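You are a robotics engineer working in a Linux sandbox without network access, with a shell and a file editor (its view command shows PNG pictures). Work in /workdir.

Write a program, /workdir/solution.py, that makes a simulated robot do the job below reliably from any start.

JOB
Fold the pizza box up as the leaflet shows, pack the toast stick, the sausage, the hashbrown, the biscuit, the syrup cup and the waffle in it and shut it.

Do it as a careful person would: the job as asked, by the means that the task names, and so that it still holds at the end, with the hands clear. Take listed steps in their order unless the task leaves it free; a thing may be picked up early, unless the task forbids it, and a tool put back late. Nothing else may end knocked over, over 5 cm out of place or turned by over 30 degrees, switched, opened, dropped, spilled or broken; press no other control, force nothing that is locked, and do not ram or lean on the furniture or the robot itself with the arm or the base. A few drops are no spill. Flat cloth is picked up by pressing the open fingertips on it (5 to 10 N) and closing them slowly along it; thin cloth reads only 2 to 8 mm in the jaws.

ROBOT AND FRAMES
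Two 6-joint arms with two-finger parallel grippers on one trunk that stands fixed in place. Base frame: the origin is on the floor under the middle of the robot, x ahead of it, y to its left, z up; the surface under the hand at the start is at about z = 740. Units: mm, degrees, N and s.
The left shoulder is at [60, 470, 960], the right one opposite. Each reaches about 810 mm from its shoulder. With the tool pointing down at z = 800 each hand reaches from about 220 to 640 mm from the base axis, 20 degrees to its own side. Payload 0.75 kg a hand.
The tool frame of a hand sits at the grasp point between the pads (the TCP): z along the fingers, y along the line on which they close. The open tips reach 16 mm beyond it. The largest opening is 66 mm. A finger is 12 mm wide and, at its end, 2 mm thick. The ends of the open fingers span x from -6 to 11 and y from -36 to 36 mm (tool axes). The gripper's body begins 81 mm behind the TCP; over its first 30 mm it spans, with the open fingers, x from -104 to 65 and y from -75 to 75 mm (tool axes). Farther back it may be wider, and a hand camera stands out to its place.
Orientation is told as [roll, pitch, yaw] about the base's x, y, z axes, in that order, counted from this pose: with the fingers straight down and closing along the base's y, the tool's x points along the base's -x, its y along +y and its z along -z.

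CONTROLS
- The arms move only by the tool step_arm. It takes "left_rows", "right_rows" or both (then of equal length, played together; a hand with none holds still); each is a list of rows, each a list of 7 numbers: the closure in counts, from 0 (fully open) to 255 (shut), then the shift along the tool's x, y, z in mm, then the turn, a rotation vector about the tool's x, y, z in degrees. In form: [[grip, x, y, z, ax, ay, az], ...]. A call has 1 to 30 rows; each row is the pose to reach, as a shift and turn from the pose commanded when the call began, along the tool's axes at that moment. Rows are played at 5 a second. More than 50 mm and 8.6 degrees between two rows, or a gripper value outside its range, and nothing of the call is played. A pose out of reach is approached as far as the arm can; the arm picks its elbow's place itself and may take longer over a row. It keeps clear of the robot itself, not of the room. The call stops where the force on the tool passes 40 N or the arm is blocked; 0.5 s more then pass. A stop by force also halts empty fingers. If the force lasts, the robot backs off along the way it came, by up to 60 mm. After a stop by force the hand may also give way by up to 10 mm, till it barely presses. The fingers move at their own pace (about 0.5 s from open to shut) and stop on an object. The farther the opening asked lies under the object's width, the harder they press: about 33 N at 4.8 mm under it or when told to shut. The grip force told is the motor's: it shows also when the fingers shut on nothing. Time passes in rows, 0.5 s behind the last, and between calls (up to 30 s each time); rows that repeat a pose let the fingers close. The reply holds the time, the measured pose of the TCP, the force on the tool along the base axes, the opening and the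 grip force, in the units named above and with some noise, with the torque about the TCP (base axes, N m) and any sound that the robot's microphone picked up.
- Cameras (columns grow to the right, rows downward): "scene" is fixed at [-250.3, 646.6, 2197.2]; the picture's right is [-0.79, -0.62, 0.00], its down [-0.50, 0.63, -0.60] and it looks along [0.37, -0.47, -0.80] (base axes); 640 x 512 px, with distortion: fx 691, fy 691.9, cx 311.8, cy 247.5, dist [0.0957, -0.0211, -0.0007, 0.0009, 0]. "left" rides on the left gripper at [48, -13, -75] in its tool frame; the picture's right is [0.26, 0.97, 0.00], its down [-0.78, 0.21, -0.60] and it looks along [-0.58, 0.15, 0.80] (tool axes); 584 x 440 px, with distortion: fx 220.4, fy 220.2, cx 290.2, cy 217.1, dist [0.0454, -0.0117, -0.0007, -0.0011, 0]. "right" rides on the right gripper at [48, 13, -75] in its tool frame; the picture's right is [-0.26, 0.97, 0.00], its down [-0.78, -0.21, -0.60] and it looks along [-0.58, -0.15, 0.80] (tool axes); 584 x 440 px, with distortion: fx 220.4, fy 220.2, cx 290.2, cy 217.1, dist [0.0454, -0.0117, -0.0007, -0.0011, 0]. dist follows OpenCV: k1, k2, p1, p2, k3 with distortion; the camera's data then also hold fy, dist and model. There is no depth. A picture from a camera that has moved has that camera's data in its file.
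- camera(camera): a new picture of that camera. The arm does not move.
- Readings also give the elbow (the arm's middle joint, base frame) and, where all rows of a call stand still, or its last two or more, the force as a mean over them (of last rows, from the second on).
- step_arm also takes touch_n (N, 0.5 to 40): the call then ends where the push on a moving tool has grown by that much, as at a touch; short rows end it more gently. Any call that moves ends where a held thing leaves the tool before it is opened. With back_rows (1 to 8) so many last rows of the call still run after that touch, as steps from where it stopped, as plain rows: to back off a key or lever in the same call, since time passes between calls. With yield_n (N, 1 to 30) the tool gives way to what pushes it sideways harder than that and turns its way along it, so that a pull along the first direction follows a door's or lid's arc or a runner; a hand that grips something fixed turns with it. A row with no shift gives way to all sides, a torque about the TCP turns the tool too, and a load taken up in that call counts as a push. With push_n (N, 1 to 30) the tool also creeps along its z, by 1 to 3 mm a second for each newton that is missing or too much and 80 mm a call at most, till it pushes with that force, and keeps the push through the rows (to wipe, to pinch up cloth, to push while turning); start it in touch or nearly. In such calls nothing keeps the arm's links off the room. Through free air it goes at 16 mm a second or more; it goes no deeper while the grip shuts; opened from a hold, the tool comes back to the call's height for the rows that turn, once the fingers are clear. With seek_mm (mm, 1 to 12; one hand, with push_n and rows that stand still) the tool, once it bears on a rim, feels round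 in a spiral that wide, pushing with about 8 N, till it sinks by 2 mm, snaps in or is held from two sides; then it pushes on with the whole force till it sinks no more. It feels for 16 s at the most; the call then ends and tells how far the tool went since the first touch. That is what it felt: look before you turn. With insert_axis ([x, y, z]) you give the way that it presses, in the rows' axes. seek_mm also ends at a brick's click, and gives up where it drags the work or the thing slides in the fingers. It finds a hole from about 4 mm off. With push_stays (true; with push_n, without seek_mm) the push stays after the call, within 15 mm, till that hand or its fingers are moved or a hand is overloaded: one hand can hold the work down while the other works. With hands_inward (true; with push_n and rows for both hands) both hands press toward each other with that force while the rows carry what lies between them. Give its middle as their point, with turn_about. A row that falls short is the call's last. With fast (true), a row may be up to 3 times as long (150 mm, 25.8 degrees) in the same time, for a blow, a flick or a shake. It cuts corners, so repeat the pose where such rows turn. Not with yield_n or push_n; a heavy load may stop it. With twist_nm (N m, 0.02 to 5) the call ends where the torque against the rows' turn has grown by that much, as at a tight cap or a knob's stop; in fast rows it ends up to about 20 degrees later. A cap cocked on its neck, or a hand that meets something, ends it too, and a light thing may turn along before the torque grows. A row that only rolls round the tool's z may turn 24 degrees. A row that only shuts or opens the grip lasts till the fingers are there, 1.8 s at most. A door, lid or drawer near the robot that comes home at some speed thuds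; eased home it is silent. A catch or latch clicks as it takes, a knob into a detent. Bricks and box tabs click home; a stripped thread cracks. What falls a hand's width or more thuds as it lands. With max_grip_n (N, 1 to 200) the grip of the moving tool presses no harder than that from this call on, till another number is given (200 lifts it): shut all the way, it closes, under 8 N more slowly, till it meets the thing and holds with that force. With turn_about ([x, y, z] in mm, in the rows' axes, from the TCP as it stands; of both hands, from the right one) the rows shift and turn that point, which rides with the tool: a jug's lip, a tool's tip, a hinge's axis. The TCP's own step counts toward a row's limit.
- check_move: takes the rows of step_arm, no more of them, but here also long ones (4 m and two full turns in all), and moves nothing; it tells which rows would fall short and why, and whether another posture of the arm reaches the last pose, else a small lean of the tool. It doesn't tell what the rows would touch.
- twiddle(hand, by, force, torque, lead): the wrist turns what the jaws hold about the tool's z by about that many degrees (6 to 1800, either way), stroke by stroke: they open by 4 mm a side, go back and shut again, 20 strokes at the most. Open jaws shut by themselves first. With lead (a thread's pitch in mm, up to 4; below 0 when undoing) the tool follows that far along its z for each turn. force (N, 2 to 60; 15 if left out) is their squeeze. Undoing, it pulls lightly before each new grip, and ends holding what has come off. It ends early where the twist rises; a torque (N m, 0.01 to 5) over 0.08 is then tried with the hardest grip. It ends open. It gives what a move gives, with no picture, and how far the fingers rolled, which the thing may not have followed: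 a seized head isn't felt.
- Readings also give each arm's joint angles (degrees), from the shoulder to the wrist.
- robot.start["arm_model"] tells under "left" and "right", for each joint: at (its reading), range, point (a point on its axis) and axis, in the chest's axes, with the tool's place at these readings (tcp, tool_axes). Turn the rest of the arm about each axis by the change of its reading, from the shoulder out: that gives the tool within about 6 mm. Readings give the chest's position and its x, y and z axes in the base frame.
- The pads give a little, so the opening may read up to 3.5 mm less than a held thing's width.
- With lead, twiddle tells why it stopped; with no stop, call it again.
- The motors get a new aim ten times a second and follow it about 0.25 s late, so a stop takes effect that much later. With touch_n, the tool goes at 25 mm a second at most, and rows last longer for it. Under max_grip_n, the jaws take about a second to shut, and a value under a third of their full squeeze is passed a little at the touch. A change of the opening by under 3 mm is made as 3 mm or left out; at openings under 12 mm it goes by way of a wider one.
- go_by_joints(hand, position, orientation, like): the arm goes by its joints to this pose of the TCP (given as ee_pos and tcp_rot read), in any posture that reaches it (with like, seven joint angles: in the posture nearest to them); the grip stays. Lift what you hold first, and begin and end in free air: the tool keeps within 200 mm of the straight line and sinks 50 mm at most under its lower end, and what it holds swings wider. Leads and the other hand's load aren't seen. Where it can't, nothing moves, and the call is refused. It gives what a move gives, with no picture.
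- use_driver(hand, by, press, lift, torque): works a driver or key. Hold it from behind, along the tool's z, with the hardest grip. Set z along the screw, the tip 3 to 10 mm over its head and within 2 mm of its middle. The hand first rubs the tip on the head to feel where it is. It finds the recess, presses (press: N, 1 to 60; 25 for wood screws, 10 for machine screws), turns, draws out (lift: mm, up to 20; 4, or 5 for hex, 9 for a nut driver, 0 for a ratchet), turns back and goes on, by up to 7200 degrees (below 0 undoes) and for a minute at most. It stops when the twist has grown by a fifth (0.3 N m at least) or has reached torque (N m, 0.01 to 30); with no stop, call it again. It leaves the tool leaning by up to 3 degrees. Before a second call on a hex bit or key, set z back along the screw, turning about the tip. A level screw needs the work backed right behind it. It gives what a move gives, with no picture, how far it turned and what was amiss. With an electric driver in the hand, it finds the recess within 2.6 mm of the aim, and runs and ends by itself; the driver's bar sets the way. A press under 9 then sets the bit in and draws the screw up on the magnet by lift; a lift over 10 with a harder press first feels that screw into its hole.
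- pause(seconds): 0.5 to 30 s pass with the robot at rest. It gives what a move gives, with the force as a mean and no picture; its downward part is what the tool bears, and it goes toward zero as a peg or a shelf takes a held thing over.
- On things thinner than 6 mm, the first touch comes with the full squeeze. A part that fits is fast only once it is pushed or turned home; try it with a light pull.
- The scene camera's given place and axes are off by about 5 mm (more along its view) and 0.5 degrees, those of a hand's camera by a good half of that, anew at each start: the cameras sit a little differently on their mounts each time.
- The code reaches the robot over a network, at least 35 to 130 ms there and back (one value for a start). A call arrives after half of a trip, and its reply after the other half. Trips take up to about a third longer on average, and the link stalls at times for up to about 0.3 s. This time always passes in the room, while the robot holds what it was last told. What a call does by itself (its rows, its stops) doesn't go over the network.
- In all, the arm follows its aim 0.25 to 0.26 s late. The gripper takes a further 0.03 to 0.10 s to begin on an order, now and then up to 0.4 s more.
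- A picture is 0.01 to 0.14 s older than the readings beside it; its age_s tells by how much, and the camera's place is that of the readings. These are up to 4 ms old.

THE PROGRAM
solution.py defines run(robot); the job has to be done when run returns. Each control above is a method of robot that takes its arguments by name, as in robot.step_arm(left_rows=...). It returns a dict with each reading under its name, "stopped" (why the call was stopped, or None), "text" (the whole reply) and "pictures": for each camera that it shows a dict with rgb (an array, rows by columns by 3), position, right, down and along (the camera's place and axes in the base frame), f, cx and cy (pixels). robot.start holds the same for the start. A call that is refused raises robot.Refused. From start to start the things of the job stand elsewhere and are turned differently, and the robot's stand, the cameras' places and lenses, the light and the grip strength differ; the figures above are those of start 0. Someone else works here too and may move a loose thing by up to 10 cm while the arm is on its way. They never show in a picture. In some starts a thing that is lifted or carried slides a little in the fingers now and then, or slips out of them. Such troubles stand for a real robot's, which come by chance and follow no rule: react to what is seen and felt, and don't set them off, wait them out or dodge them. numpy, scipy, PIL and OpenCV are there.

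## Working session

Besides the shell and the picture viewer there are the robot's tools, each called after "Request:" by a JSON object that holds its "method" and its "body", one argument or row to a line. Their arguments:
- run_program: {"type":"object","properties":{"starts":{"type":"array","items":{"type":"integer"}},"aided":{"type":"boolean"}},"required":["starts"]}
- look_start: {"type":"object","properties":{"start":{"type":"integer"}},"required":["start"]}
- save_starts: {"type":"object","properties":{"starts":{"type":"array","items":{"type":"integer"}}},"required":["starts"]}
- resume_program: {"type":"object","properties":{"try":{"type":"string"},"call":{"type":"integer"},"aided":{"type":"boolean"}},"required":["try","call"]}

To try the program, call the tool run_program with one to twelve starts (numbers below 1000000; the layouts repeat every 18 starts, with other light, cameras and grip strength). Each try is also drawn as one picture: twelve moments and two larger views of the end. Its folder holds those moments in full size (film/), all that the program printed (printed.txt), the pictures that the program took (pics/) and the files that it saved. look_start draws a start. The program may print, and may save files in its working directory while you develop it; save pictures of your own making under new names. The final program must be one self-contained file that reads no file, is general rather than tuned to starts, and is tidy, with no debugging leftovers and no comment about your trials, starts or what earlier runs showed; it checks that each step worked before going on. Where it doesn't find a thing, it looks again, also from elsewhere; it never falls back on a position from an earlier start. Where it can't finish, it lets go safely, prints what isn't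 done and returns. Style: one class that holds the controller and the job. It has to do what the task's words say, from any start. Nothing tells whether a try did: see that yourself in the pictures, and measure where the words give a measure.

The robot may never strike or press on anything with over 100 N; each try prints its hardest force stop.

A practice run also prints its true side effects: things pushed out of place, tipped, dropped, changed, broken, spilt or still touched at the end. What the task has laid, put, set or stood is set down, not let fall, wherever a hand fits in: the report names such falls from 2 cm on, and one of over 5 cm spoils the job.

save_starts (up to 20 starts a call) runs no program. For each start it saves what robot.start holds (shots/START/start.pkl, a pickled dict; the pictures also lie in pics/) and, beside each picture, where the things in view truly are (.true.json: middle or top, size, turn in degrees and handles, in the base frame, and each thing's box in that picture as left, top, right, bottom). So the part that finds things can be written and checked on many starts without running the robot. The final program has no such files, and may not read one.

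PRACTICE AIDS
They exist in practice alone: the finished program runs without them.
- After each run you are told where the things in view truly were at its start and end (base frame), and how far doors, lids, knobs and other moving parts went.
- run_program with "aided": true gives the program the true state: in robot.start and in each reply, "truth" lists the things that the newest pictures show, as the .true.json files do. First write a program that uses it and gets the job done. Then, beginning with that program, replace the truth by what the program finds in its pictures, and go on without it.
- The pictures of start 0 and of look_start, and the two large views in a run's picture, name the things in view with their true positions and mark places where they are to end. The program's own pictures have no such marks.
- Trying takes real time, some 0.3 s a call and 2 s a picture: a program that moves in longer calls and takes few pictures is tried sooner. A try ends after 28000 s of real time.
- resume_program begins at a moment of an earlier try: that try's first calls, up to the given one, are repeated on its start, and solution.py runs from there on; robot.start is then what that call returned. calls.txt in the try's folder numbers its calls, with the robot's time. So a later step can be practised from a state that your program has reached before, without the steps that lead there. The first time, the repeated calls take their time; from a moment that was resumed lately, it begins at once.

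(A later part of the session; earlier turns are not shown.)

```bash
cd /workdir; df -h . | tail -1; ls runs | tail -14; for s in 288 296 305 303; do echo == $s; grep -E 'RETRY|MARK|click' runs/082_start$s/log.txt | cut -c1-170; done
```

```text
/dev/vda        252G   21G   61G  26% /
081_start285
081_start287
082_start279
082_start281
082_start288
082_start289
082_start290
082_start291
082_start296
082_start300
082_start301
082_start303
082_start304
082_start305
== 288
[7 8s] MARK stage1 call 7
[18 33s] MARK stage2 call 18
[104 196s] MARK far call 104
[171 330s] MARK near call 171
[171 330s] MARK stage3 call 171
[186 376s] MARK near_front_ear call 186
[200 419s] MARK far_front_ear call 200
[211 459s] MARK far_back_ear call 211
[232 519s] MARK near_back_ear call 232
[232 519s] MARK stage4 call 232
[326 690s] MARK inner call 326
[350 751s] MARK ready call 350
[391 834s] MARK clamped call 391
[411 883s] NOTE ['heard: click, click']
[419 905s] MARK stage5 call 419
[488 1047s] MARK near_wing call 488
[567 1197s] MARK far_wing call 567
[631 1313s] MARK flap call 631
[631 1313s] MARK stage6 call 631
[688 1496s] MARK stage7 call 688
[837 1846s] RETRY pack_next the arm stopped short: out of reach
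[1255 3410s] MARK end call 1255
== 296
[7 8s] MARK stage1 call 7
[18 33s] MARK stage2 call 18
[84 163s] MARK far call 84
[147 289s] MARK near call 147
[147 289s] MARK stage3 call 147
[161 333s] MARK near_front_ear call 161
[174 374s] MARK far_front_ear call 174
[187 416s] MARK far_back_ear call 187
[206 473s] MARK near_back_ear call 206
[206 473s] MARK stage4 call 206
[311 645s] MARK inner call 311
[342 720s] MARK ready call 342
[342 720s] RETRY close_front the left hand can't reach the front wall
[349 744s] MARK ready call 349
[349 744s] RETRY close_front the left hand can't reach the front wall
[352 752s] MARK ready call 352
[389 828s] MARK clamped call 389
[411 863s] NOTE ['heard: click, click']
[421 892s] MARK stage5 call 421
[489 1029s] MARK near_wing call 489
[569 1160s] RETRY fold_easiest the far wing panel doesn't stand
[622 1273s] MARK far_wing call 622
[693 1395s] MARK flap call 693
[693 1395s] MARK stage6 call 693
[750 1571s] MARK stage7 call 750
[785 1660s] RETRY pack_next the box can't be found
[804 1706s] RETRY pack_next the box can't be found
[868 1883s] RETRY pack_next the toast stick can't be found
[887 1933s] RETRY pack_next the toast stick can't be found
[899 1964s] RETRY pack_next the toast stick can't be found
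[918 2015s] RETRY pack_next the toast stick can't be found
[922 2023s] MARK end call 922
== 305
[7 8s] MARK stage1 call 7
[18 34s] MARK stage2 call 18
[81 151s] MARK near call 81
[153 300s] MARK far call 153
[153 300s] MARK stage3 call 153
[173 368s] MARK near_back_ear call 173
[186 411s] MARK far_back_ear call 186
[205 470s] MARK near_front_ear call 205
[223 527s] MARK far_front_ear call 223
[223 527s] MARK stage4 call 223
[346 735s] MARK inner call 346
[376 812s] MARK ready call 376
[412 889s] MARK clamped call 412
[455 1003s] RETRY close_front the front wall's tabs aren't in their slots
[469 1043s] MARK ready call 469
[495 1088s] MARK clamped call 495
[516 1124s] NOTE ['heard: click, click']
[525 1148s] MARK stage5 call 525
[589 1280s] MARK far_wing call 589
[665 1444s] MARK near_wing call 665
[722 1543s] MARK flap call 722
[722 1543s] MARK stage6 call 722
[779 1724s] MARK stage7 call 779
[868 1945s] RETRY pack_next the arm stopped short: stopped in row 7 (right hand): the held thing left the tool; the commanded pose is now the measured one
[1170 2721s] MARK end call 1170
== 303
[7 8s] MARK stage1 call 7
[18 33s] MARK stage2 call 18
[79 151s] MARK near call 79
[151 289s] MARK far call 151
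[151 289s] MARK stage3 call 151
[164 332s] MARK near_front_ear call 164
[177 374s] MARK far_front_ear call 177
[190 415s] MARK far_back_ear call 190
[201 454s] MARK near_back_ear call 201
[201 454s] MARK stage4 call 201
[332 682s] MARK inner call 332
[363 761s] MARK ready call 363
[397 835s] MARK clamped call 397
[417 869s] NOTE ['heard: click, click']
[427 896s] MARK stage5 call 427
[497 1038s] MARK near_wing call 497
[559 1157s] MARK far_wing call 559
[618 1262s] MARK flap call 618
[618 1262s] MARK stage6 call 618
[671 1439s] MARK stage7 call 671
[805 1775s] MARK stage8 call 805
[845 1874s] RETRY shut the box isn't where it was
[891 1988s] MARK stage9 call 891
[891 1988s] MARK end call 891
```

```bash
cd /workdir; wc -l src/*.py; cat src/x_job.py; cat src/z_dev.py; cat mk.sh; cat exp/full.py
```

```text
   344 src/a_head.py
   287 src/b_motion.py
   346 src/c_vision.py
   166 src/c_wplace.py
   296 src/d_fold.py
   379 src/e_walls.py
   333 src/f_food.py
   114 src/x_job.py
   160 src/z_dev.py
  2425 total

    # ------------------------------------------------------------------ the job

    def get_ready(self):
        """Finds the blank and the board and maps the table, from pictures with the arms in three places."""
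        for hand in HANDS:
            self.anchor(hand)
        pictures = [self.shoot("scene")]
        for places in (dict(PARKED, right=ASIDE[0]), PARKED):
            self.play({hand: self.track(hand, [(places[hand], DOWN)], 45) for hand in HANDS})
            pictures.append(self.shoot("scene"))
        _, self.state[BOX], best = max(((*self.find_blank(picture), picture) for picture in pictures), key=lambda found: found[0])
        self.forget(BOX, [15, 15, 3])
        self.learn_colours(pictures)
        self.observe(best)
        self.find_board(pictures[-1])
        self.map_table(pictures)

    def survey_right(self):
        """Learns how the right hand and its camera sit, from views of the blank."""
        pictures = []
        for (x, y, z), along, yaw in (((-20, -300, 130), (0, 0, -1), 10), ((-20, -200, 130), (0, -0.3, -1), 80),
                                      ((-50, -60, 130), (0.3, 0, -1), 0), ((0, -60, 130), (0, 0.3, -1), -70),
                                      ((-90, -120, 70), (0, 0, -1), 90)):
            tip = self.at(x, y, z)
            self.travel("right", tip + X * excess(BEAM + 110 - tip[0]), self.tool(along, turn(Z * yaw) @ Y), height=0)
            pictures.append(self.shoot("right"))
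        self.calibrate(pictures)

    def fold_sides(self):
        self.fold_all(self.stand_up, self.crease_cost, [(side, along) for side in SIDES for along in (-60, 0, 65)])

    def fold_ears(self):
        self.relocate()
        self.fold_all(self.fold_ear, self.ear_cost, [
            (f"{side} {end} ear", (s, e)) for side, s in SIDES.items() for end, e in (("front", 1), ("back", -1))])

    def fold_front_wall(self):
        self.fold_all(self.stand_up, self.crease_cost, [("inner", 0)])
        self.attempt(self.close_front, tries=5)
        self.attempt(self.relocate, tries=2)

    def close_front(self):
        for side, s in SIDES.items():
            if side not in self.squared:
                self.make_room(lambda spot: self.upright_cost(spot(s * 99, -30), 90))
            if side not in self.squared:
                self.shift(side, self.state[BOX].copy())
                self.relocate()
        self.make_room(self.front_cost)
        self.park("right")
        if "left" not in self.surveyed:
            self.survey_left()
        self.mark("ready")
        try:
            self.fold_front()
        except Failed:
            if not self.clicks:
                raise
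            self.let_go()
        for name, angle in TRAY.items():
            self.assume(name, angle, FIXED)

    def fold_wings(self):
        self.fold_all(self.stand_up, self.crease_cost,
                      [(side + " wing", along) for side in SIDES for along in (-225, -265, -305)])
        self.fold_all(self.stand_up, self.crease_cost, [("flap", 0)])

    def fold_back(self):
        self.make_room(self.back_cost)
        self.travel("right", self.at(0, -200, 150 + 130 * (self.lid_angle() > 15)), self.tool(-Z, Y))
        pinning = self.pin_tray()
        if self.lid_angle() < 15:
            for side in SIDES:
                self.tuck_ear(side)
        self.raise_back()
        self.move("left", pinning(8), speed=4)
        self.move("left", pinning(75), speed=20)
        self.relocate()
        if self.lid_angle() < 35:
            raise Failed("the lid doesn't stay up")

    def shut(self):
        self.park("right")
        self.shut_lid()
        self.park("left")
        self.view((0, -225, 120), 105)  # from low behind, a lid that gapes shows against the table
        self.look(least=40)
        self.park("right")
        if self.lid_angle() < 172 or self.covariance[np.ix_(LID, LID)].sum() > 4 ** 2:
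            raise Failed("the lid doesn't stay shut")

    def run(self):
        """Does the steps in turn; where one can't be done, says what is left."""
        steps = [("finding the blank", self.get_ready),
                 ("looking at the blank", partial(self.attempt, self.survey_right, tries=2)),
                 ("folding the side walls", self.fold_sides),
                 ("folding the ears", self.fold_ears),
                 ("folding the front wall", self.fold_front_wall),
                 ("folding the wings and the flap", self.fold_wings),
                 ("raising the back wall and the lid", partial(self.attempt, self.fold_back, tries=3)),
                 ("packing the foods", self.pack),
                 ("shutting the lid", partial(self.attempt, self.shut, tries=3))]
        for count, (_, step) in enumerate(steps):
            if count < getattr(self, "stage", 0): continue  # dev
            try:
                step()
                self.stage = count + 1; self.mark(f"stage{count + 1}")
            except (Failed, self.robot.Refused) as trouble:
                with suppress(Failed, self.robot.Refused):
                    self.let_go()
                print(f"Stopped because {trouble}. Not done: " + ", ".join(name for name, _ in steps[count:]) + ".")
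                return
        print("The box is folded, packed and shut.")

import pickle, traceback, time
PEEK = True
np.set_printoptions(suppress=True, precision=1, linewidth=220)
NAMES = {"pizza box front wall": "front", "pizza box wall top": "top", "pizza box inner wall": "inner",
         "pizza box back wall": "back", "pizza box lid": "lid", "pizza box lid flap": "flap"}
for a_, b_ in (("left", "far"), ("right", "near")):
    NAMES.update({f"pizza box {a_} side": b_, f"pizza box {a_} front ear": b_ + " front ear",
                  f"pizza box {a_} back ear": b_ + " back ear", f"pizza box {a_} lid wing": b_ + " wing"})
SHORT = {n: "".join(w[0] for w in n.split()).upper() if " " in n else n for n in CREASES}


def overlay(job, picture, path):
    im = picture["rgb"].copy()
    k = 2
    im = cv2.resize(im, None, fx=k, fy=k, interpolation=cv2.INTER_CUBIC)
    eye, axes = job.camera_pose(picture)
    pts = job.edge_points(job.state, EDGE_PLACE + Z * 1.5)
    ah = (pts - eye) @ axes
    ok = (np.hypot(ah[:, 0], ah[:, 1]) < 1.9 * ah[:, 2]) & ~job.hidden(eye, pts, job.state)
    for u in job.project(picture, pts)[ok]:
        if np.abs(u).max() < 2000:
            cv2.circle(im, tuple(np.round((u + .5) * k - .5).astype(int)), 1, (255, 0, 0), -1)
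    cv2.imwrite(path, im[..., ::-1])


class Dev(PizzaBoxJob):
    def __init__(self, robot, resume=None):
        super().__init__(robot)
        self.calls, self.truth, self.shots = 0, {}, 0
        if resume:
            marks = [pickle.load(open(path, "rb")) for path in resume]
            self.__dict__.update(min(marks, key=lambda m: abs(m["reading"]["time_s"] - robot.start.get("time_s", 0))
                                     + np.abs(vec(*m["reading"]["right_ee_pos"]) - robot.start.get("right_ee_pos", 0)).sum()))
            self.reading = robot.start if "left_ee_pos" in robot.start else self.reading
        self.robot = robot
        self.take_truth(robot.start)
        self.logfile = open("log.txt", "w", buffering=1)

    def take_truth(self, reply):
        for t in reply.get("truth", []):
            self.truth[t["name"]] = dict(t, call=self.calls)

    def log(self, *a):
        print(f"[{self.calls} {self.reading['time_s']:.0f}s]", *a, file=self.logfile)

    def call(self, control, **arguments):
        reply = super().call(control, **arguments)
        self.calls += 1
        if self.reading['time_s'] > 3400: raise TimeoutError
        self.take_truth(reply)
        if control == "step_arm":
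            self.datafile = getattr(self, "datafile", None) or open("data.pkl", "wb")
            pickle.dump(({k: v for k, v in reply.items() if k.startswith(("left", "right", "time"))}, arguments, dict(self.command),
                         dict(self.aim), dict(self.force), dict(self.trend), self.state[:12].copy()), self.datafile); self.datafile.flush()
        extra = [l for l in reply["text"].split("\n") if not l.startswith(("left", "right", "chest", "time", "taken", "stops so far"))]
        if extra:
            self.log("NOTE", extra)
        return reply

    def shoot(self, name):
        picture = super().shoot(name)
        self.shots += 1
        self.last_picture = picture
        pickle.dump((picture, self.state.copy(), self.covariance.copy(), self.camera_shift, dict(self.truth), self.calls),
                    open(f"shot{self.calls:04d}.pkl", "wb"))
        return picture

    def mark(self, name):
        d = {k: v for k, v in self.__dict__.items() if k not in ("robot", "logfile", "datafile", "send", "hook", "last_picture", "outside_")}
        pickle.dump(d, open(f"mark_{name}.pkl", "wb"))
        self.log("MARK", name, "call", self.calls)

    def hook(self, *a):
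        pass

    def angles(self):
        return {NAMES[n]: t["now"] for n, t in self.truth.items() if n in NAMES and t["call"] == self.calls}

    def true_box(self):
        t = self.truth["pizza box"]
        return vec(*t["centre"][:2], wrap(t["yaw"] - 180))

    def tell(self, label, hand="right"):
        p, r = self.pose(hand)
        t = self.truth.get("pizza box")
        self.log(label, "tip", self.local(p), "err", self.local(p) - self.local(forward(hand, self.aim[hand])[0]),
                 "w", self.reading[hand + "_width"], "gf", self.reading[hand + "_gripper_force"],
                 "F", vec(*self.reading[hand + "_contact_force"]) @ turn(Z * self.state[BOX][2]),
                 "box", t and (*map(int, t["centre"]), int(wrap(t["yaw"] - 180)), t["tilt"]),
                 " ".join(f"{SHORT[n]}={a:.0f}" for n, a in self.angles().items() if abs(a) > 0.7))

    def peek(self, label, camera="right"):
        if PEEK and not self.angles():
            self.snap(camera, label.replace(" ", "_"))
        self.tell(label)

    def sync(self, camera="scene"):
        """dev: take box pose and folds from the truth"""
        if camera: self.shoot(camera)
        a = self.angles()
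        for n, v in a.items():
            self.state[FOLD[n]] = v
        s = self.state.copy(); s[BOX] = self.true_box()
        self.state[BOX] = s[BOX] + vec(0, -3, -0.6)
        self.log("sync", self.state[BOX], {SHORT[n]: round(v) for n, v in a.items() if abs(v) > 1})

    def observe(self, picture, *a, **k):
        if getattr(self, "cheat", False):
            for n, t in self.truth.items():
                if n in NAMES:
                    i = FOLD[NAMES[n]]
                    self.state[i] = t["now"]; self.covariance[i, :] = self.covariance[:, i] = 0; self.covariance[i, i] = 0.5
        return super().observe(picture, *a, **k)

    def seen(self, picture, fit):
        keep, self.state = self.state, fit.state
        overlay(self, picture, f"ov_{self.calls:04d}_look.png")
        sd = np.sqrt(np.diag(fit.covariance))
        self.log("look", picture["name"], f"{fit.right}/{fit.wrong}", "d", self.state[BOX] - self.true_box() if self.truth else self.state[BOX],
                 " ".join(f"{SHORT[n]}={self.state[FOLD[n]]:.0f}~{sd[FOLD[n]]:.0f}/{self.angles().get(n, np.nan):.0f}" for n in CREASES
                          if sd[FOLD[n]] > 5 or np.sqrt(self.covariance[FOLD[n], FOLD[n]]) > 5 or abs(self.angles().get(n, self.state[FOLD[n]]) - self.state[FOLD[n]]) > 3))
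        self.state = keep

    def spotted(self, name, picture, score, pose):
        t = self.truth.get(name)
        self.log("spot", name, picture["name"], f"{score:.2f}", "at", self.local(pose[:3]), int(wrap(pose[3] - self.state[BOX][2], 180)),
                 *(("err", pose[:2] - t["centre"][:2], round(pose[2] - t["foot_top_z"][0], 1), int(wrap(pose[3] - t["yaw"], symmetry(name))), "tilt", t["tilt"], "" if t["call"] == self.calls else "old") if t else ()))

    def snap(self, camera, name=None):
        picture = self.shoot(camera)
        keep = self.state.copy()
        for n, a in self.angles().items():
            self.state[FOLD[n]] = a
        overlay(self, picture, f"ov_{self.calls:04d}_{name or camera}.png")
        self.state = keep
        return picture


def run(robot):
    job = Dev(robot, RESUME)
    try:
        experiment(job)
    except Exception:
        job.log(traceback.format_exc())
        print(traceback.format_exc()[-120:])
    job.mark("end")


def slow(j, every=1):
    """dev: log every few rows"""
    def send(batch, send=j.send):
        n = send(batch[:every])
        h = next(iter(batch[0]))
        p, r = j.pose(h); w = j.reading[h + "_width"]; t = j.truth["pizza box"]
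        j.log("   row", j.local(p - r[:, 1] * w / 2), j.local(p + r[:, 1] * w / 2), "w", w, "cmd %.1f" % batch[n - 1][h][2], "gf", j.reading[h + "_gripper_force"],
              "F", vec(*j.reading[h + "_contact_force"]) @ turn(Z * j.state[BOX][2]), t["centre"], t["tilt"],
              " ".join(f"{SHORT[n]}={a:.0f}" for n, a in j.angles().items() if abs(a) > 0.7))
        return n
    j.send = send
#!/bin/bash
# usage: mk.sh experiment.py [resume mark files...]
cd /workdir
e=$1; shift
R="["; for m in "$@"; do R="$R'/workdir/$m',"; done; R="$R]"
{ cat src/[a-x]_*.py; echo; echo "RESUME = $R"; cat src/z_dev.py; echo; cat exp/common.py; echo; cat exp/$e; } > solution.py
python3 -m py_compile solution.py
for m in "$@"; do python3 -c "
import pickle;print('$m: resume at call',pickle.load(open('$m','rb'))['calls'])"; done
date
def experiment(j):
    j.run()
```

```bash
cd /workdir; cat src/f_food.py
```

```text
    # ------------------------------------------------------------------ finding the foods

    def solids(self, panels=CREASES, foods=()):
        """These panels and foods as slabs: axes, middles, sizes and corner radii."""
        poses, slabs = panel_poses(self.state), []
        for name in panels:
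            low, high = np.min(PANELS[name][3], 0), np.max(PANELS[name][3], 0)
            rotation, shift = poses[name]
            slabs.append((rotation, rotation @ vec(*(low + high) / 2, CARD / 2) + shift, vec(*high - low, CARD), 0))
        for name in foods:
            pose, (size, corner, *_) = self.things[name], THINGS[name]
            slabs.append((turn(Z * pose[3]), pose[:3] + Z * size[2] / 2, size, corner))
        return [np.array(part, float) for part in zip(*slabs)]

    def ground(self, place):
        """The height of what lies under a place: the box's floor, the board or the table."""
        if np.abs(self.local(vec(*place[:2], 0))[:2]).max() < 98:
            return TABLE + CARD
        board, size = self.things["board"], THINGS["board"].size
        return TABLE + size[2] * (outline_distance((vec(*place[:2], 0) - board[:3]) @ turn(Z * board[3]), size, 0) < 0)

    @staticmethod
    def colours(rgb, blur):
        """A picture's redness, yellowness and brightness."""
        red, green, blue = cv2.split(np.log(cv2.GaussianBlur(rgb.astype(np.float32), (0, 0), blur) + 8))
        return np.stack([red - green, green - blue, green], -1)

    def match(self, name, picture, near, span):
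        """The best match, within a span of a place, of a thing that lies at that place's height: score and pose.

        It goes by the thing's colour and grain, by the edge of its top and by the waffle's pockets.
        """
        (size, corner, tint, grain, glares, brim), wood = THINGS[name], self.wood[picture["name"]]
        scale = 5.0 if name == "board" else 2.5 if span > 30 else 1.25
        half = int(np.hypot(*size[:2]) / 2 / scale) + 5
        origin = near[:2] - span - half * scale
        view = self.top_view(picture, near[2] + brim, origin, [2 * (span + half * scale)] * 2, scale)
        sharp = self.colours(view, 1.2 / scale)
        colours = np.minimum(self.colours(view, 1.6 / scale) - wood, VIVID)

        def likeness(colour, spread):
            return np.exp(-0.5 * (((colours - np.minimum(colour, VIVID)) / spread) ** 2).sum(-1))

        alike = (np.max([likeness(glazed(tint, wood, glare), (0.075, 0.2, 0.45)) for glare in glares], 0)
                 * (1 - likeness(0, (0.06, 0.09, 0.3))))
        relief = (sharp - self.colours(view, 4 / scale))[..., 2]
        rough = cv2.GaussianBlur(np.abs(relief), (0, 0), 6 / scale)[half:-half, half:-half]
        unlike = 0.25 * excess(np.abs(np.log((rough + 0.01) / (grain + 0.01))) - 0.45) * (name != "board")
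        features = np.float32(np.dstack([alike, *edge_ways(sharp / EDGE_STEP / scale), np.tanh(relief / 0.15)]))
        grid = np.stack(np.meshgrid(*[np.arange(-half, half + 1) * scale] * 2, indexing="ij"), -1)
        best = (-np.inf,)
        for yaw in np.arange(0, symmetry(name), 3 if symmetry(name) > 15 else 15):
            places = grid @ turn(Z * yaw)[:2, :2]
            distance = outline_distance(places, size, corner)
            inside = np.clip(0.5 - distance / scale, 0, 1) * (distance > -28)
            rim, line = (distance > 1) & (distance < 5 + 2 * scale), np.exp(-(distance / scale) ** 2)
            pockets = np.cos(2 * np.pi / POCKET * places).sum(-1) * (distance < -2.5) * (name == "waffle")
            model = np.dstack([inside / inside.sum() - rim / rim.sum(), *0.5 * edge_ways(9 * distance[..., None]) * line / line.sum(),
                               0.6 * pockets / inside.sum()])
            score = cv2.matchTemplate(features, np.float32(model), cv2.TM_CCORR) - unlike
            row, column = np.unravel_index(score.argmax(), score.shape)
            best = max(best, (score.max(), yaw, row, column))
        score, yaw, row, column = best
        return score, vec(*origin + (vec(row, column) + half) * scale, near[2], yaw)

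    def sight(self, name, picture, near, span):
        """Looks for a food in a picture, about a place; notes where it lies and tells whether it was seen."""
        score, pose = self.match(name, picture, vec(*near[:2], self.ground(near)), span)
        score, pose = self.match(name, picture, vec(*pose[:2], self.ground(pose)), 25)
        self.spotted(name, picture, score, pose)
        seen = score > max(0.48, *(self.match(other, picture, pose, 25)[0] for other in PACKING if other != name))
        if seen:
            self.things[name] = pose
        return seen

    def find_board(self, picture):
        """Finds the board by the foods that lie on it."""
        above = vec(470, 60, TABLE + THINGS["board"].size[2])
        middle = np.median([self.match(name, picture, above, 450)[1] for name in PACKING], 0)
        self.things["board"] = self.match("board", picture, vec(*middle[:2], TABLE), 100)[1]

    def sight_closely(self, hand, name, near):
        """Looks for a food under a hand. Glare may hide it, so the hand also looks from a little aside."""
        tip, tool = forward(hand, self.aim[hand])
        inward = unit((SHOULDER[hand] - tip) * [1, 1, 0])
        for aside in (0 * Z, 45 * inward + 10 * Z, 25 * inward + 45 * np.cross(Z, inward) + 25 * Z):
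            if aside.any():
                self.move(hand, (tip + aside, tool))
            if self.sight(name, self.shoot(hand), near, 125):
                return
        if not self.sight(name, self.shoot("scene"), near, 125):
            raise Failed(f"the {name} isn't where it was")

    def sight_tray(self, picture):
        """Finds the box as this picture's camera sees it."""
        self.forget(BOX, [6, 6, 2])
        self.observe(picture, least=30)

    def sight_laid(self, hand, names):
        """Looks from a hand over the box for the box and these foods in it; what doesn't show stays as it was known."""
        picture = self.shoot(hand)
        with suppress(Failed):
            self.sight_tray(picture)
        for name in names:
            self.sight(name, picture, self.at(0, 0, 0), 90)

    def survey_foods(self, names):
        """Finds the board and these foods anywhere within reach: with the scene camera, else with the left hand's."""
        for hand in HANDS:
            self.park(hand)
        picture, middle = self.shoot("scene"), vec(470, 60, TABLE)
        try:
            self.sight_tray(picture)
        except Failed:
            self.relocate()
            self.park("right")
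        score, board = self.match("board", picture, self.things["board"], 110)
        if score > 0.5:
            self.things["board"] = board
        missing = [name for name in names if not self.sight(name, picture, middle, 450)]
        tray, board = self.at(0, 0, 0), self.things["board"][:3]
        for place in (tray, (tray + board) / 2, board):
            if missing:
                self.overlook(place)
                picture = self.shoot("left")
                missing = [name for name in missing if not self.sight(name, picture, place, 190)]
        if missing:
            raise Failed(f"the {missing[0]} can't be found")

    def overlook(self, place):
        """Brings the left hand's camera over a place, or as near to it as it gets."""
        radial = (place - SHOULDER["left"]) * [1, 1, 0]
        tip = SHOULDER["left"] + unit(radial) * np.clip(np.linalg.norm(radial) + 15, 330, 625)
        heading = np.degrees(np.arctan2(radial[1], radial[0]))
        self.travel("left", vec(max(tip[0], BEAM + 90), tip[1], TABLE + 150),
                    turn(Z * heading) @ turn(Y * -16) @ DOWN, OPEN)

    # ------------------------------------------------------------------ packing

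    @staticmethod
    def holding(name, pose, grip, height=0.0):
        """The hand's pose when it holds a food: turned about it, leaning along it and rolled across it."""
        (yaw, lean, roll), (_, width, thickness) = grip, THINGS[name].size
        tool = turn(Z * (pose[3] + yaw)) @ turn(X * roll) @ turn(Y * lean) @ DOWN
        lowest = 4 + abs(lean) / 14 + abs(tool[2, 1]) * width / 2
        return pose[:3] + Z * (thickness / 2 + height) + tool[:, 2] * (thickness / 2 - lowest) / -tool[2, 2], tool

    def grips(self, hand, name, pose, spare):
        """For each lean, a hand's cheapest grip on a food at a pose, with its cost. The jaws are that much
        wider than the food."""
        solids = self.solids(foods=[other for other in PACKING if other != name])
        width = THINGS[name].size[1]
        rolls = np.array([0, 1, -1] if symmetry(name) > 15 else [0]) * min(350 / width, 13)

        def cost(grip):
            tip, tool = self.holding(name, pose, grip)
            strain = self.strain(hand, [(tip, tool), (vec(*tip[:2], CARRY + 4), tool)], alone=True)
            if strain == np.inf:
                return strain
            gap = clearance(*arm_balls(hand, inverse(hand, tip, tool), min(width + spare, OPEN)), solids)
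            return strain / 2 + abs(grip[1]) / 4 + 35 * bool(grip[2]) + 6 * excess(2 - gap) + 15 * excess(-3 - gap)

        return {lean: min((cost(grip), grip) for grip in product(range(0, 360, symmetry(name)), [lean], rolls))
                for lean in (0, 12, -12, 22, -22, 32, -32, 40)}

    @staticmethod
    def core(name, pose):
        """Balls that fill a food at a pose: their middles and their radius."""
        length, width, height = THINGS[name].size
        return pose[:3] + Z * height / 2 + np.outer([-1, 0, 1], turn(Z * pose[3])[:, 0] * (length - width) / 2), width / 2

    def stopovers(self, name):
        """Free poses between the arms, where one can set a food down for the other."""
        length, width, _ = THINGS[name].size
        solids = self.solids(foods=[other for other in PACKING if other != name])
        places = sorted(product(range(280, 600, 30), range(-240, 241, 30)),
                        key=lambda place: max(np.hypot(*(place - SHOULDER[hand][:2])) for hand in HANDS))
        found = []
        for place, yaw in product(places, range(0, symmetry(name), 45)):
            pose, axes = vec(*place, self.ground(place), yaw), turn(Z * yaw)
            corners = [pose[:3] + axes @ vec(a * (length / 2 + 4), b * (width / 2 + 14), 0) for a, b in product((1, -1), (1, -1))]
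            firm = pose[2] > TABLE or min(on_map(self.room, np.array(corners)).min(), on_map(self.support, np.array(corners)).min() - 25) > 0
            if firm and all(self.ground(corner) == pose[2] for corner in corners) and clearance(*self.core(name, pose), solids) > 14:
                found.append(pose)
                if len(found) == 30:
                    break
        return found

    def slot(self, name):
        return vec(*self.at(*PACKING[name], CARD), self.state[BOX][2] + 90)

    def in_the_way(self, name, others):
        """Those of the other foods that lie in a food's place."""
        return {other for other in others
                if other != name and clearance(*self.core(name, self.slot(name)), self.solids((), [other])) < 1}

    def plan_transfer(self, name, waiting):
        """The cheapest way of bringing a food to its place, or to a stopover from which it can be brought there.
        There is none while another waiting food lies in that place."""
        def grips(pose, spare):
            return {hand: self.grips(hand, name, pose, spare) for hand in HANDS}

        def best(takes, puts, goal):
            return min((Transfer(cost + puts[hand][lean][0], name, hand, grip, puts[hand][lean][1], goal)
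                        for hand in HANDS for lean, (cost, grip) in takes[hand].items()), key=lambda plan: plan.cost)

        if self.in_the_way(name, waiting):
            return Transfer(np.inf, name, *[None] * 4)
        takes, puts = grips(self.things[name], 16), grips(self.slot(name), 7)
        plans = [best(takes, puts, self.slot(name))]
        if plans[0].cost > 40 + sum(min(cost for hand in HANDS for cost, _ in ways[hand].values()) for ways in (takes, puts)):
            for pose in self.stopovers(name):
                there = grips(pose, 16)
                first = best(takes, there, pose)
                plans.append(first._replace(cost=first.cost + 40 + best(there, puts, pose).cost))
        return min(plans, key=lambda plan: plan.cost)

    def next_transfer(self, names):
        """The plan for the first of these foods that is easy to pack, else for the easiest."""
        plans = []
        for name in names:
            plans.append(self.plan_transfer(name, names))
            if plans[-1].cost < 190:
                break
        plan = min(plans, key=lambda plan: plan.cost)
        if plan.cost == np.inf:
            raise Failed(f"the {plan.name} is out of reach")
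        return plan

    def pick_up(self, plan):
        """Takes a food, unless the hand's camera shows that it doesn't lie where the plan has it; tells which."""
        name, hand = plan.name, plan.hand
        expected, width = self.things[name], THINGS[name].size[1]
        tip, tool = self.holding(name, expected, plan.take)
        self.travel(hand, vec(*tip[:2], CARRY + 4), tool, OPEN, height=CARRY + 4)
        self.sight_closely(hand, name, expected)
        pose = self.things[name]
        pose[3] = expected[3] + wrap(pose[3] - expected[3], symmetry(name)) * (symmetry(name) > 15)
        holding = partial(self.holding, name, pose, plan.take)
        if np.linalg.norm(pose[:3] - expected[:3]) > 28 or abs(pose[3] - expected[3]) > 14 or not self.reaches(hand, *holding(), 1):
            return False
        self.move(hand, (*holding(45), min(width + 18, OPEN)), holding(26), speed=12)
        self.settle(hand)
        self.move(hand, holding(), speed=7)
        self.settle(hand, tries=2)
        self.squeeze = 4.0
        self.grip(hand, 0, rows=6)
        self.tell("gripped " + name, hand)
        if not 0.7 * width < self.opening(hand) < width + 6:
            raise Failed(f"the {name} isn't between the fingers")
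        tip, tool = holding()
        corners = np.array(list(product((-0.5, 0.5), (-0.5, 0.5), (0, 1)))) * THINGS[name].size
        self.cargo = (pose[:3] + corners @ turn(Z * pose[3]).T - tip) @ tool
        return True

    def carry(self, hand, pose, name, grip):
        """Brings the food that a hand holds over a pose, sets it down there and rises."""
        holding = partial(self.holding, name, pose, grip)
        tip, tool = holding()
        self.travel(hand, vec(*tip[:2], CARRY), tool, height=CARRY)
        self.move(hand, holding(55), holding(30), speed=12)
        self.settle(hand)
        self.move(hand, holding(1.5), speed=6)
        self.settle(hand, tries=2)
        self.tell("lowered " + name, hand)
        self.cargo, self.things[name] = self.cargo[:0], pose
        self.grip(hand, min(max(self.opening(hand), THINGS[name].size[1]) + 7, OPEN), rows=3)
        self.move(hand, holding(26), speed=7)
        self.move(hand, holding(55), (*holding(CARRY - pose[2]), OPEN), speed=15)

    def transfer(self, plan, laid):
        """Carries a food to its place in the box or to a stopover, and sees where it has come to lie; tells
        whether it was set down. A food already laid that turns out to be in that place must be laid anew first.
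        On trouble, a food that is still held goes back to where it came from."""
        _, name, hand, take, put, goal = plan
        self.park(HANDS[hand == "left"])
        if np.array_equal(goal, self.slot(name)):
            tip, tool = self.holding(name, goal, put)
            self.travel(hand, vec(*tip[:2], CARRY + 25), tool, OPEN, height=CARRY + 25)
            self.sight_laid(hand, laid)
            goal = self.slot(name)
            if self.in_the_way(name, laid):
                laid -= self.in_the_way(name, laid)
                return False
        if not self.pick_up(plan):
            return False
        origin = self.things[name]
        try:
            self.move(hand, self.holding(name, origin, take, 20), speed=7)
            self.carry(hand, goal, name, put)
        except Failed:
            if len(self.cargo) and self.holds(hand):
                self.carry(hand, origin, name, take)
            raise
        finally:
            self.cargo = self.cargo[:0]
        self.sight_closely(hand, name, goal)
        return True

    def packed(self, name, tolerance):
        """Whether a food lies that near to its place, and clear of where the wings and the flap go."""
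        pose, (size, corner, *_) = self.things[name], THINGS[name]
        axes = turn(Z * (pose[3] - self.state[BOX][2]))[:2, :2]
        extent = np.abs(axes) @ (vec(*size[:2]) / 2 - corner) + corner
        return (np.linalg.norm(pose[:2] - self.slot(name)[:2]) < tolerance
                and np.all(np.abs(self.local(pose[:3])[:2] + [0, 8]) + extent < [84, 94]))

    def pack(self):
        """Packs the foods one by one. Before each, the box and the waiting foods are looked for anew."""
        tries, laid = dict.fromkeys(PACKING, 0), set()

        def waiting():
            return [name for name in PACKING if name not in laid or not self.packed(name, 10 if tries[name] < 4 else 25)]

        def pack_next():
            self.survey_foods(waiting())
            if waiting():
                plan = self.next_transfer(waiting())
                self.log("plan", round(plan.cost), plan.name, plan.hand, vec(*plan.take), vec(*plan.put), self.local(plan.goal[:3]))
                tries[plan.name] += 1
                laid.discard(plan.name)
                if self.transfer(plan, laid):
                    laid.add(plan.name)
            if not waiting():
                self.park("right")
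                self.overlook(self.at(0, 0, 0))
                self.sight_laid("left", PACKING)

        while waiting():
            if max(tries[name] for name in waiting()) > 6:
                raise Failed(f"the {max(waiting(), key=tries.get)} isn't packed")
            self.attempt(pack_next, tries=4)
```

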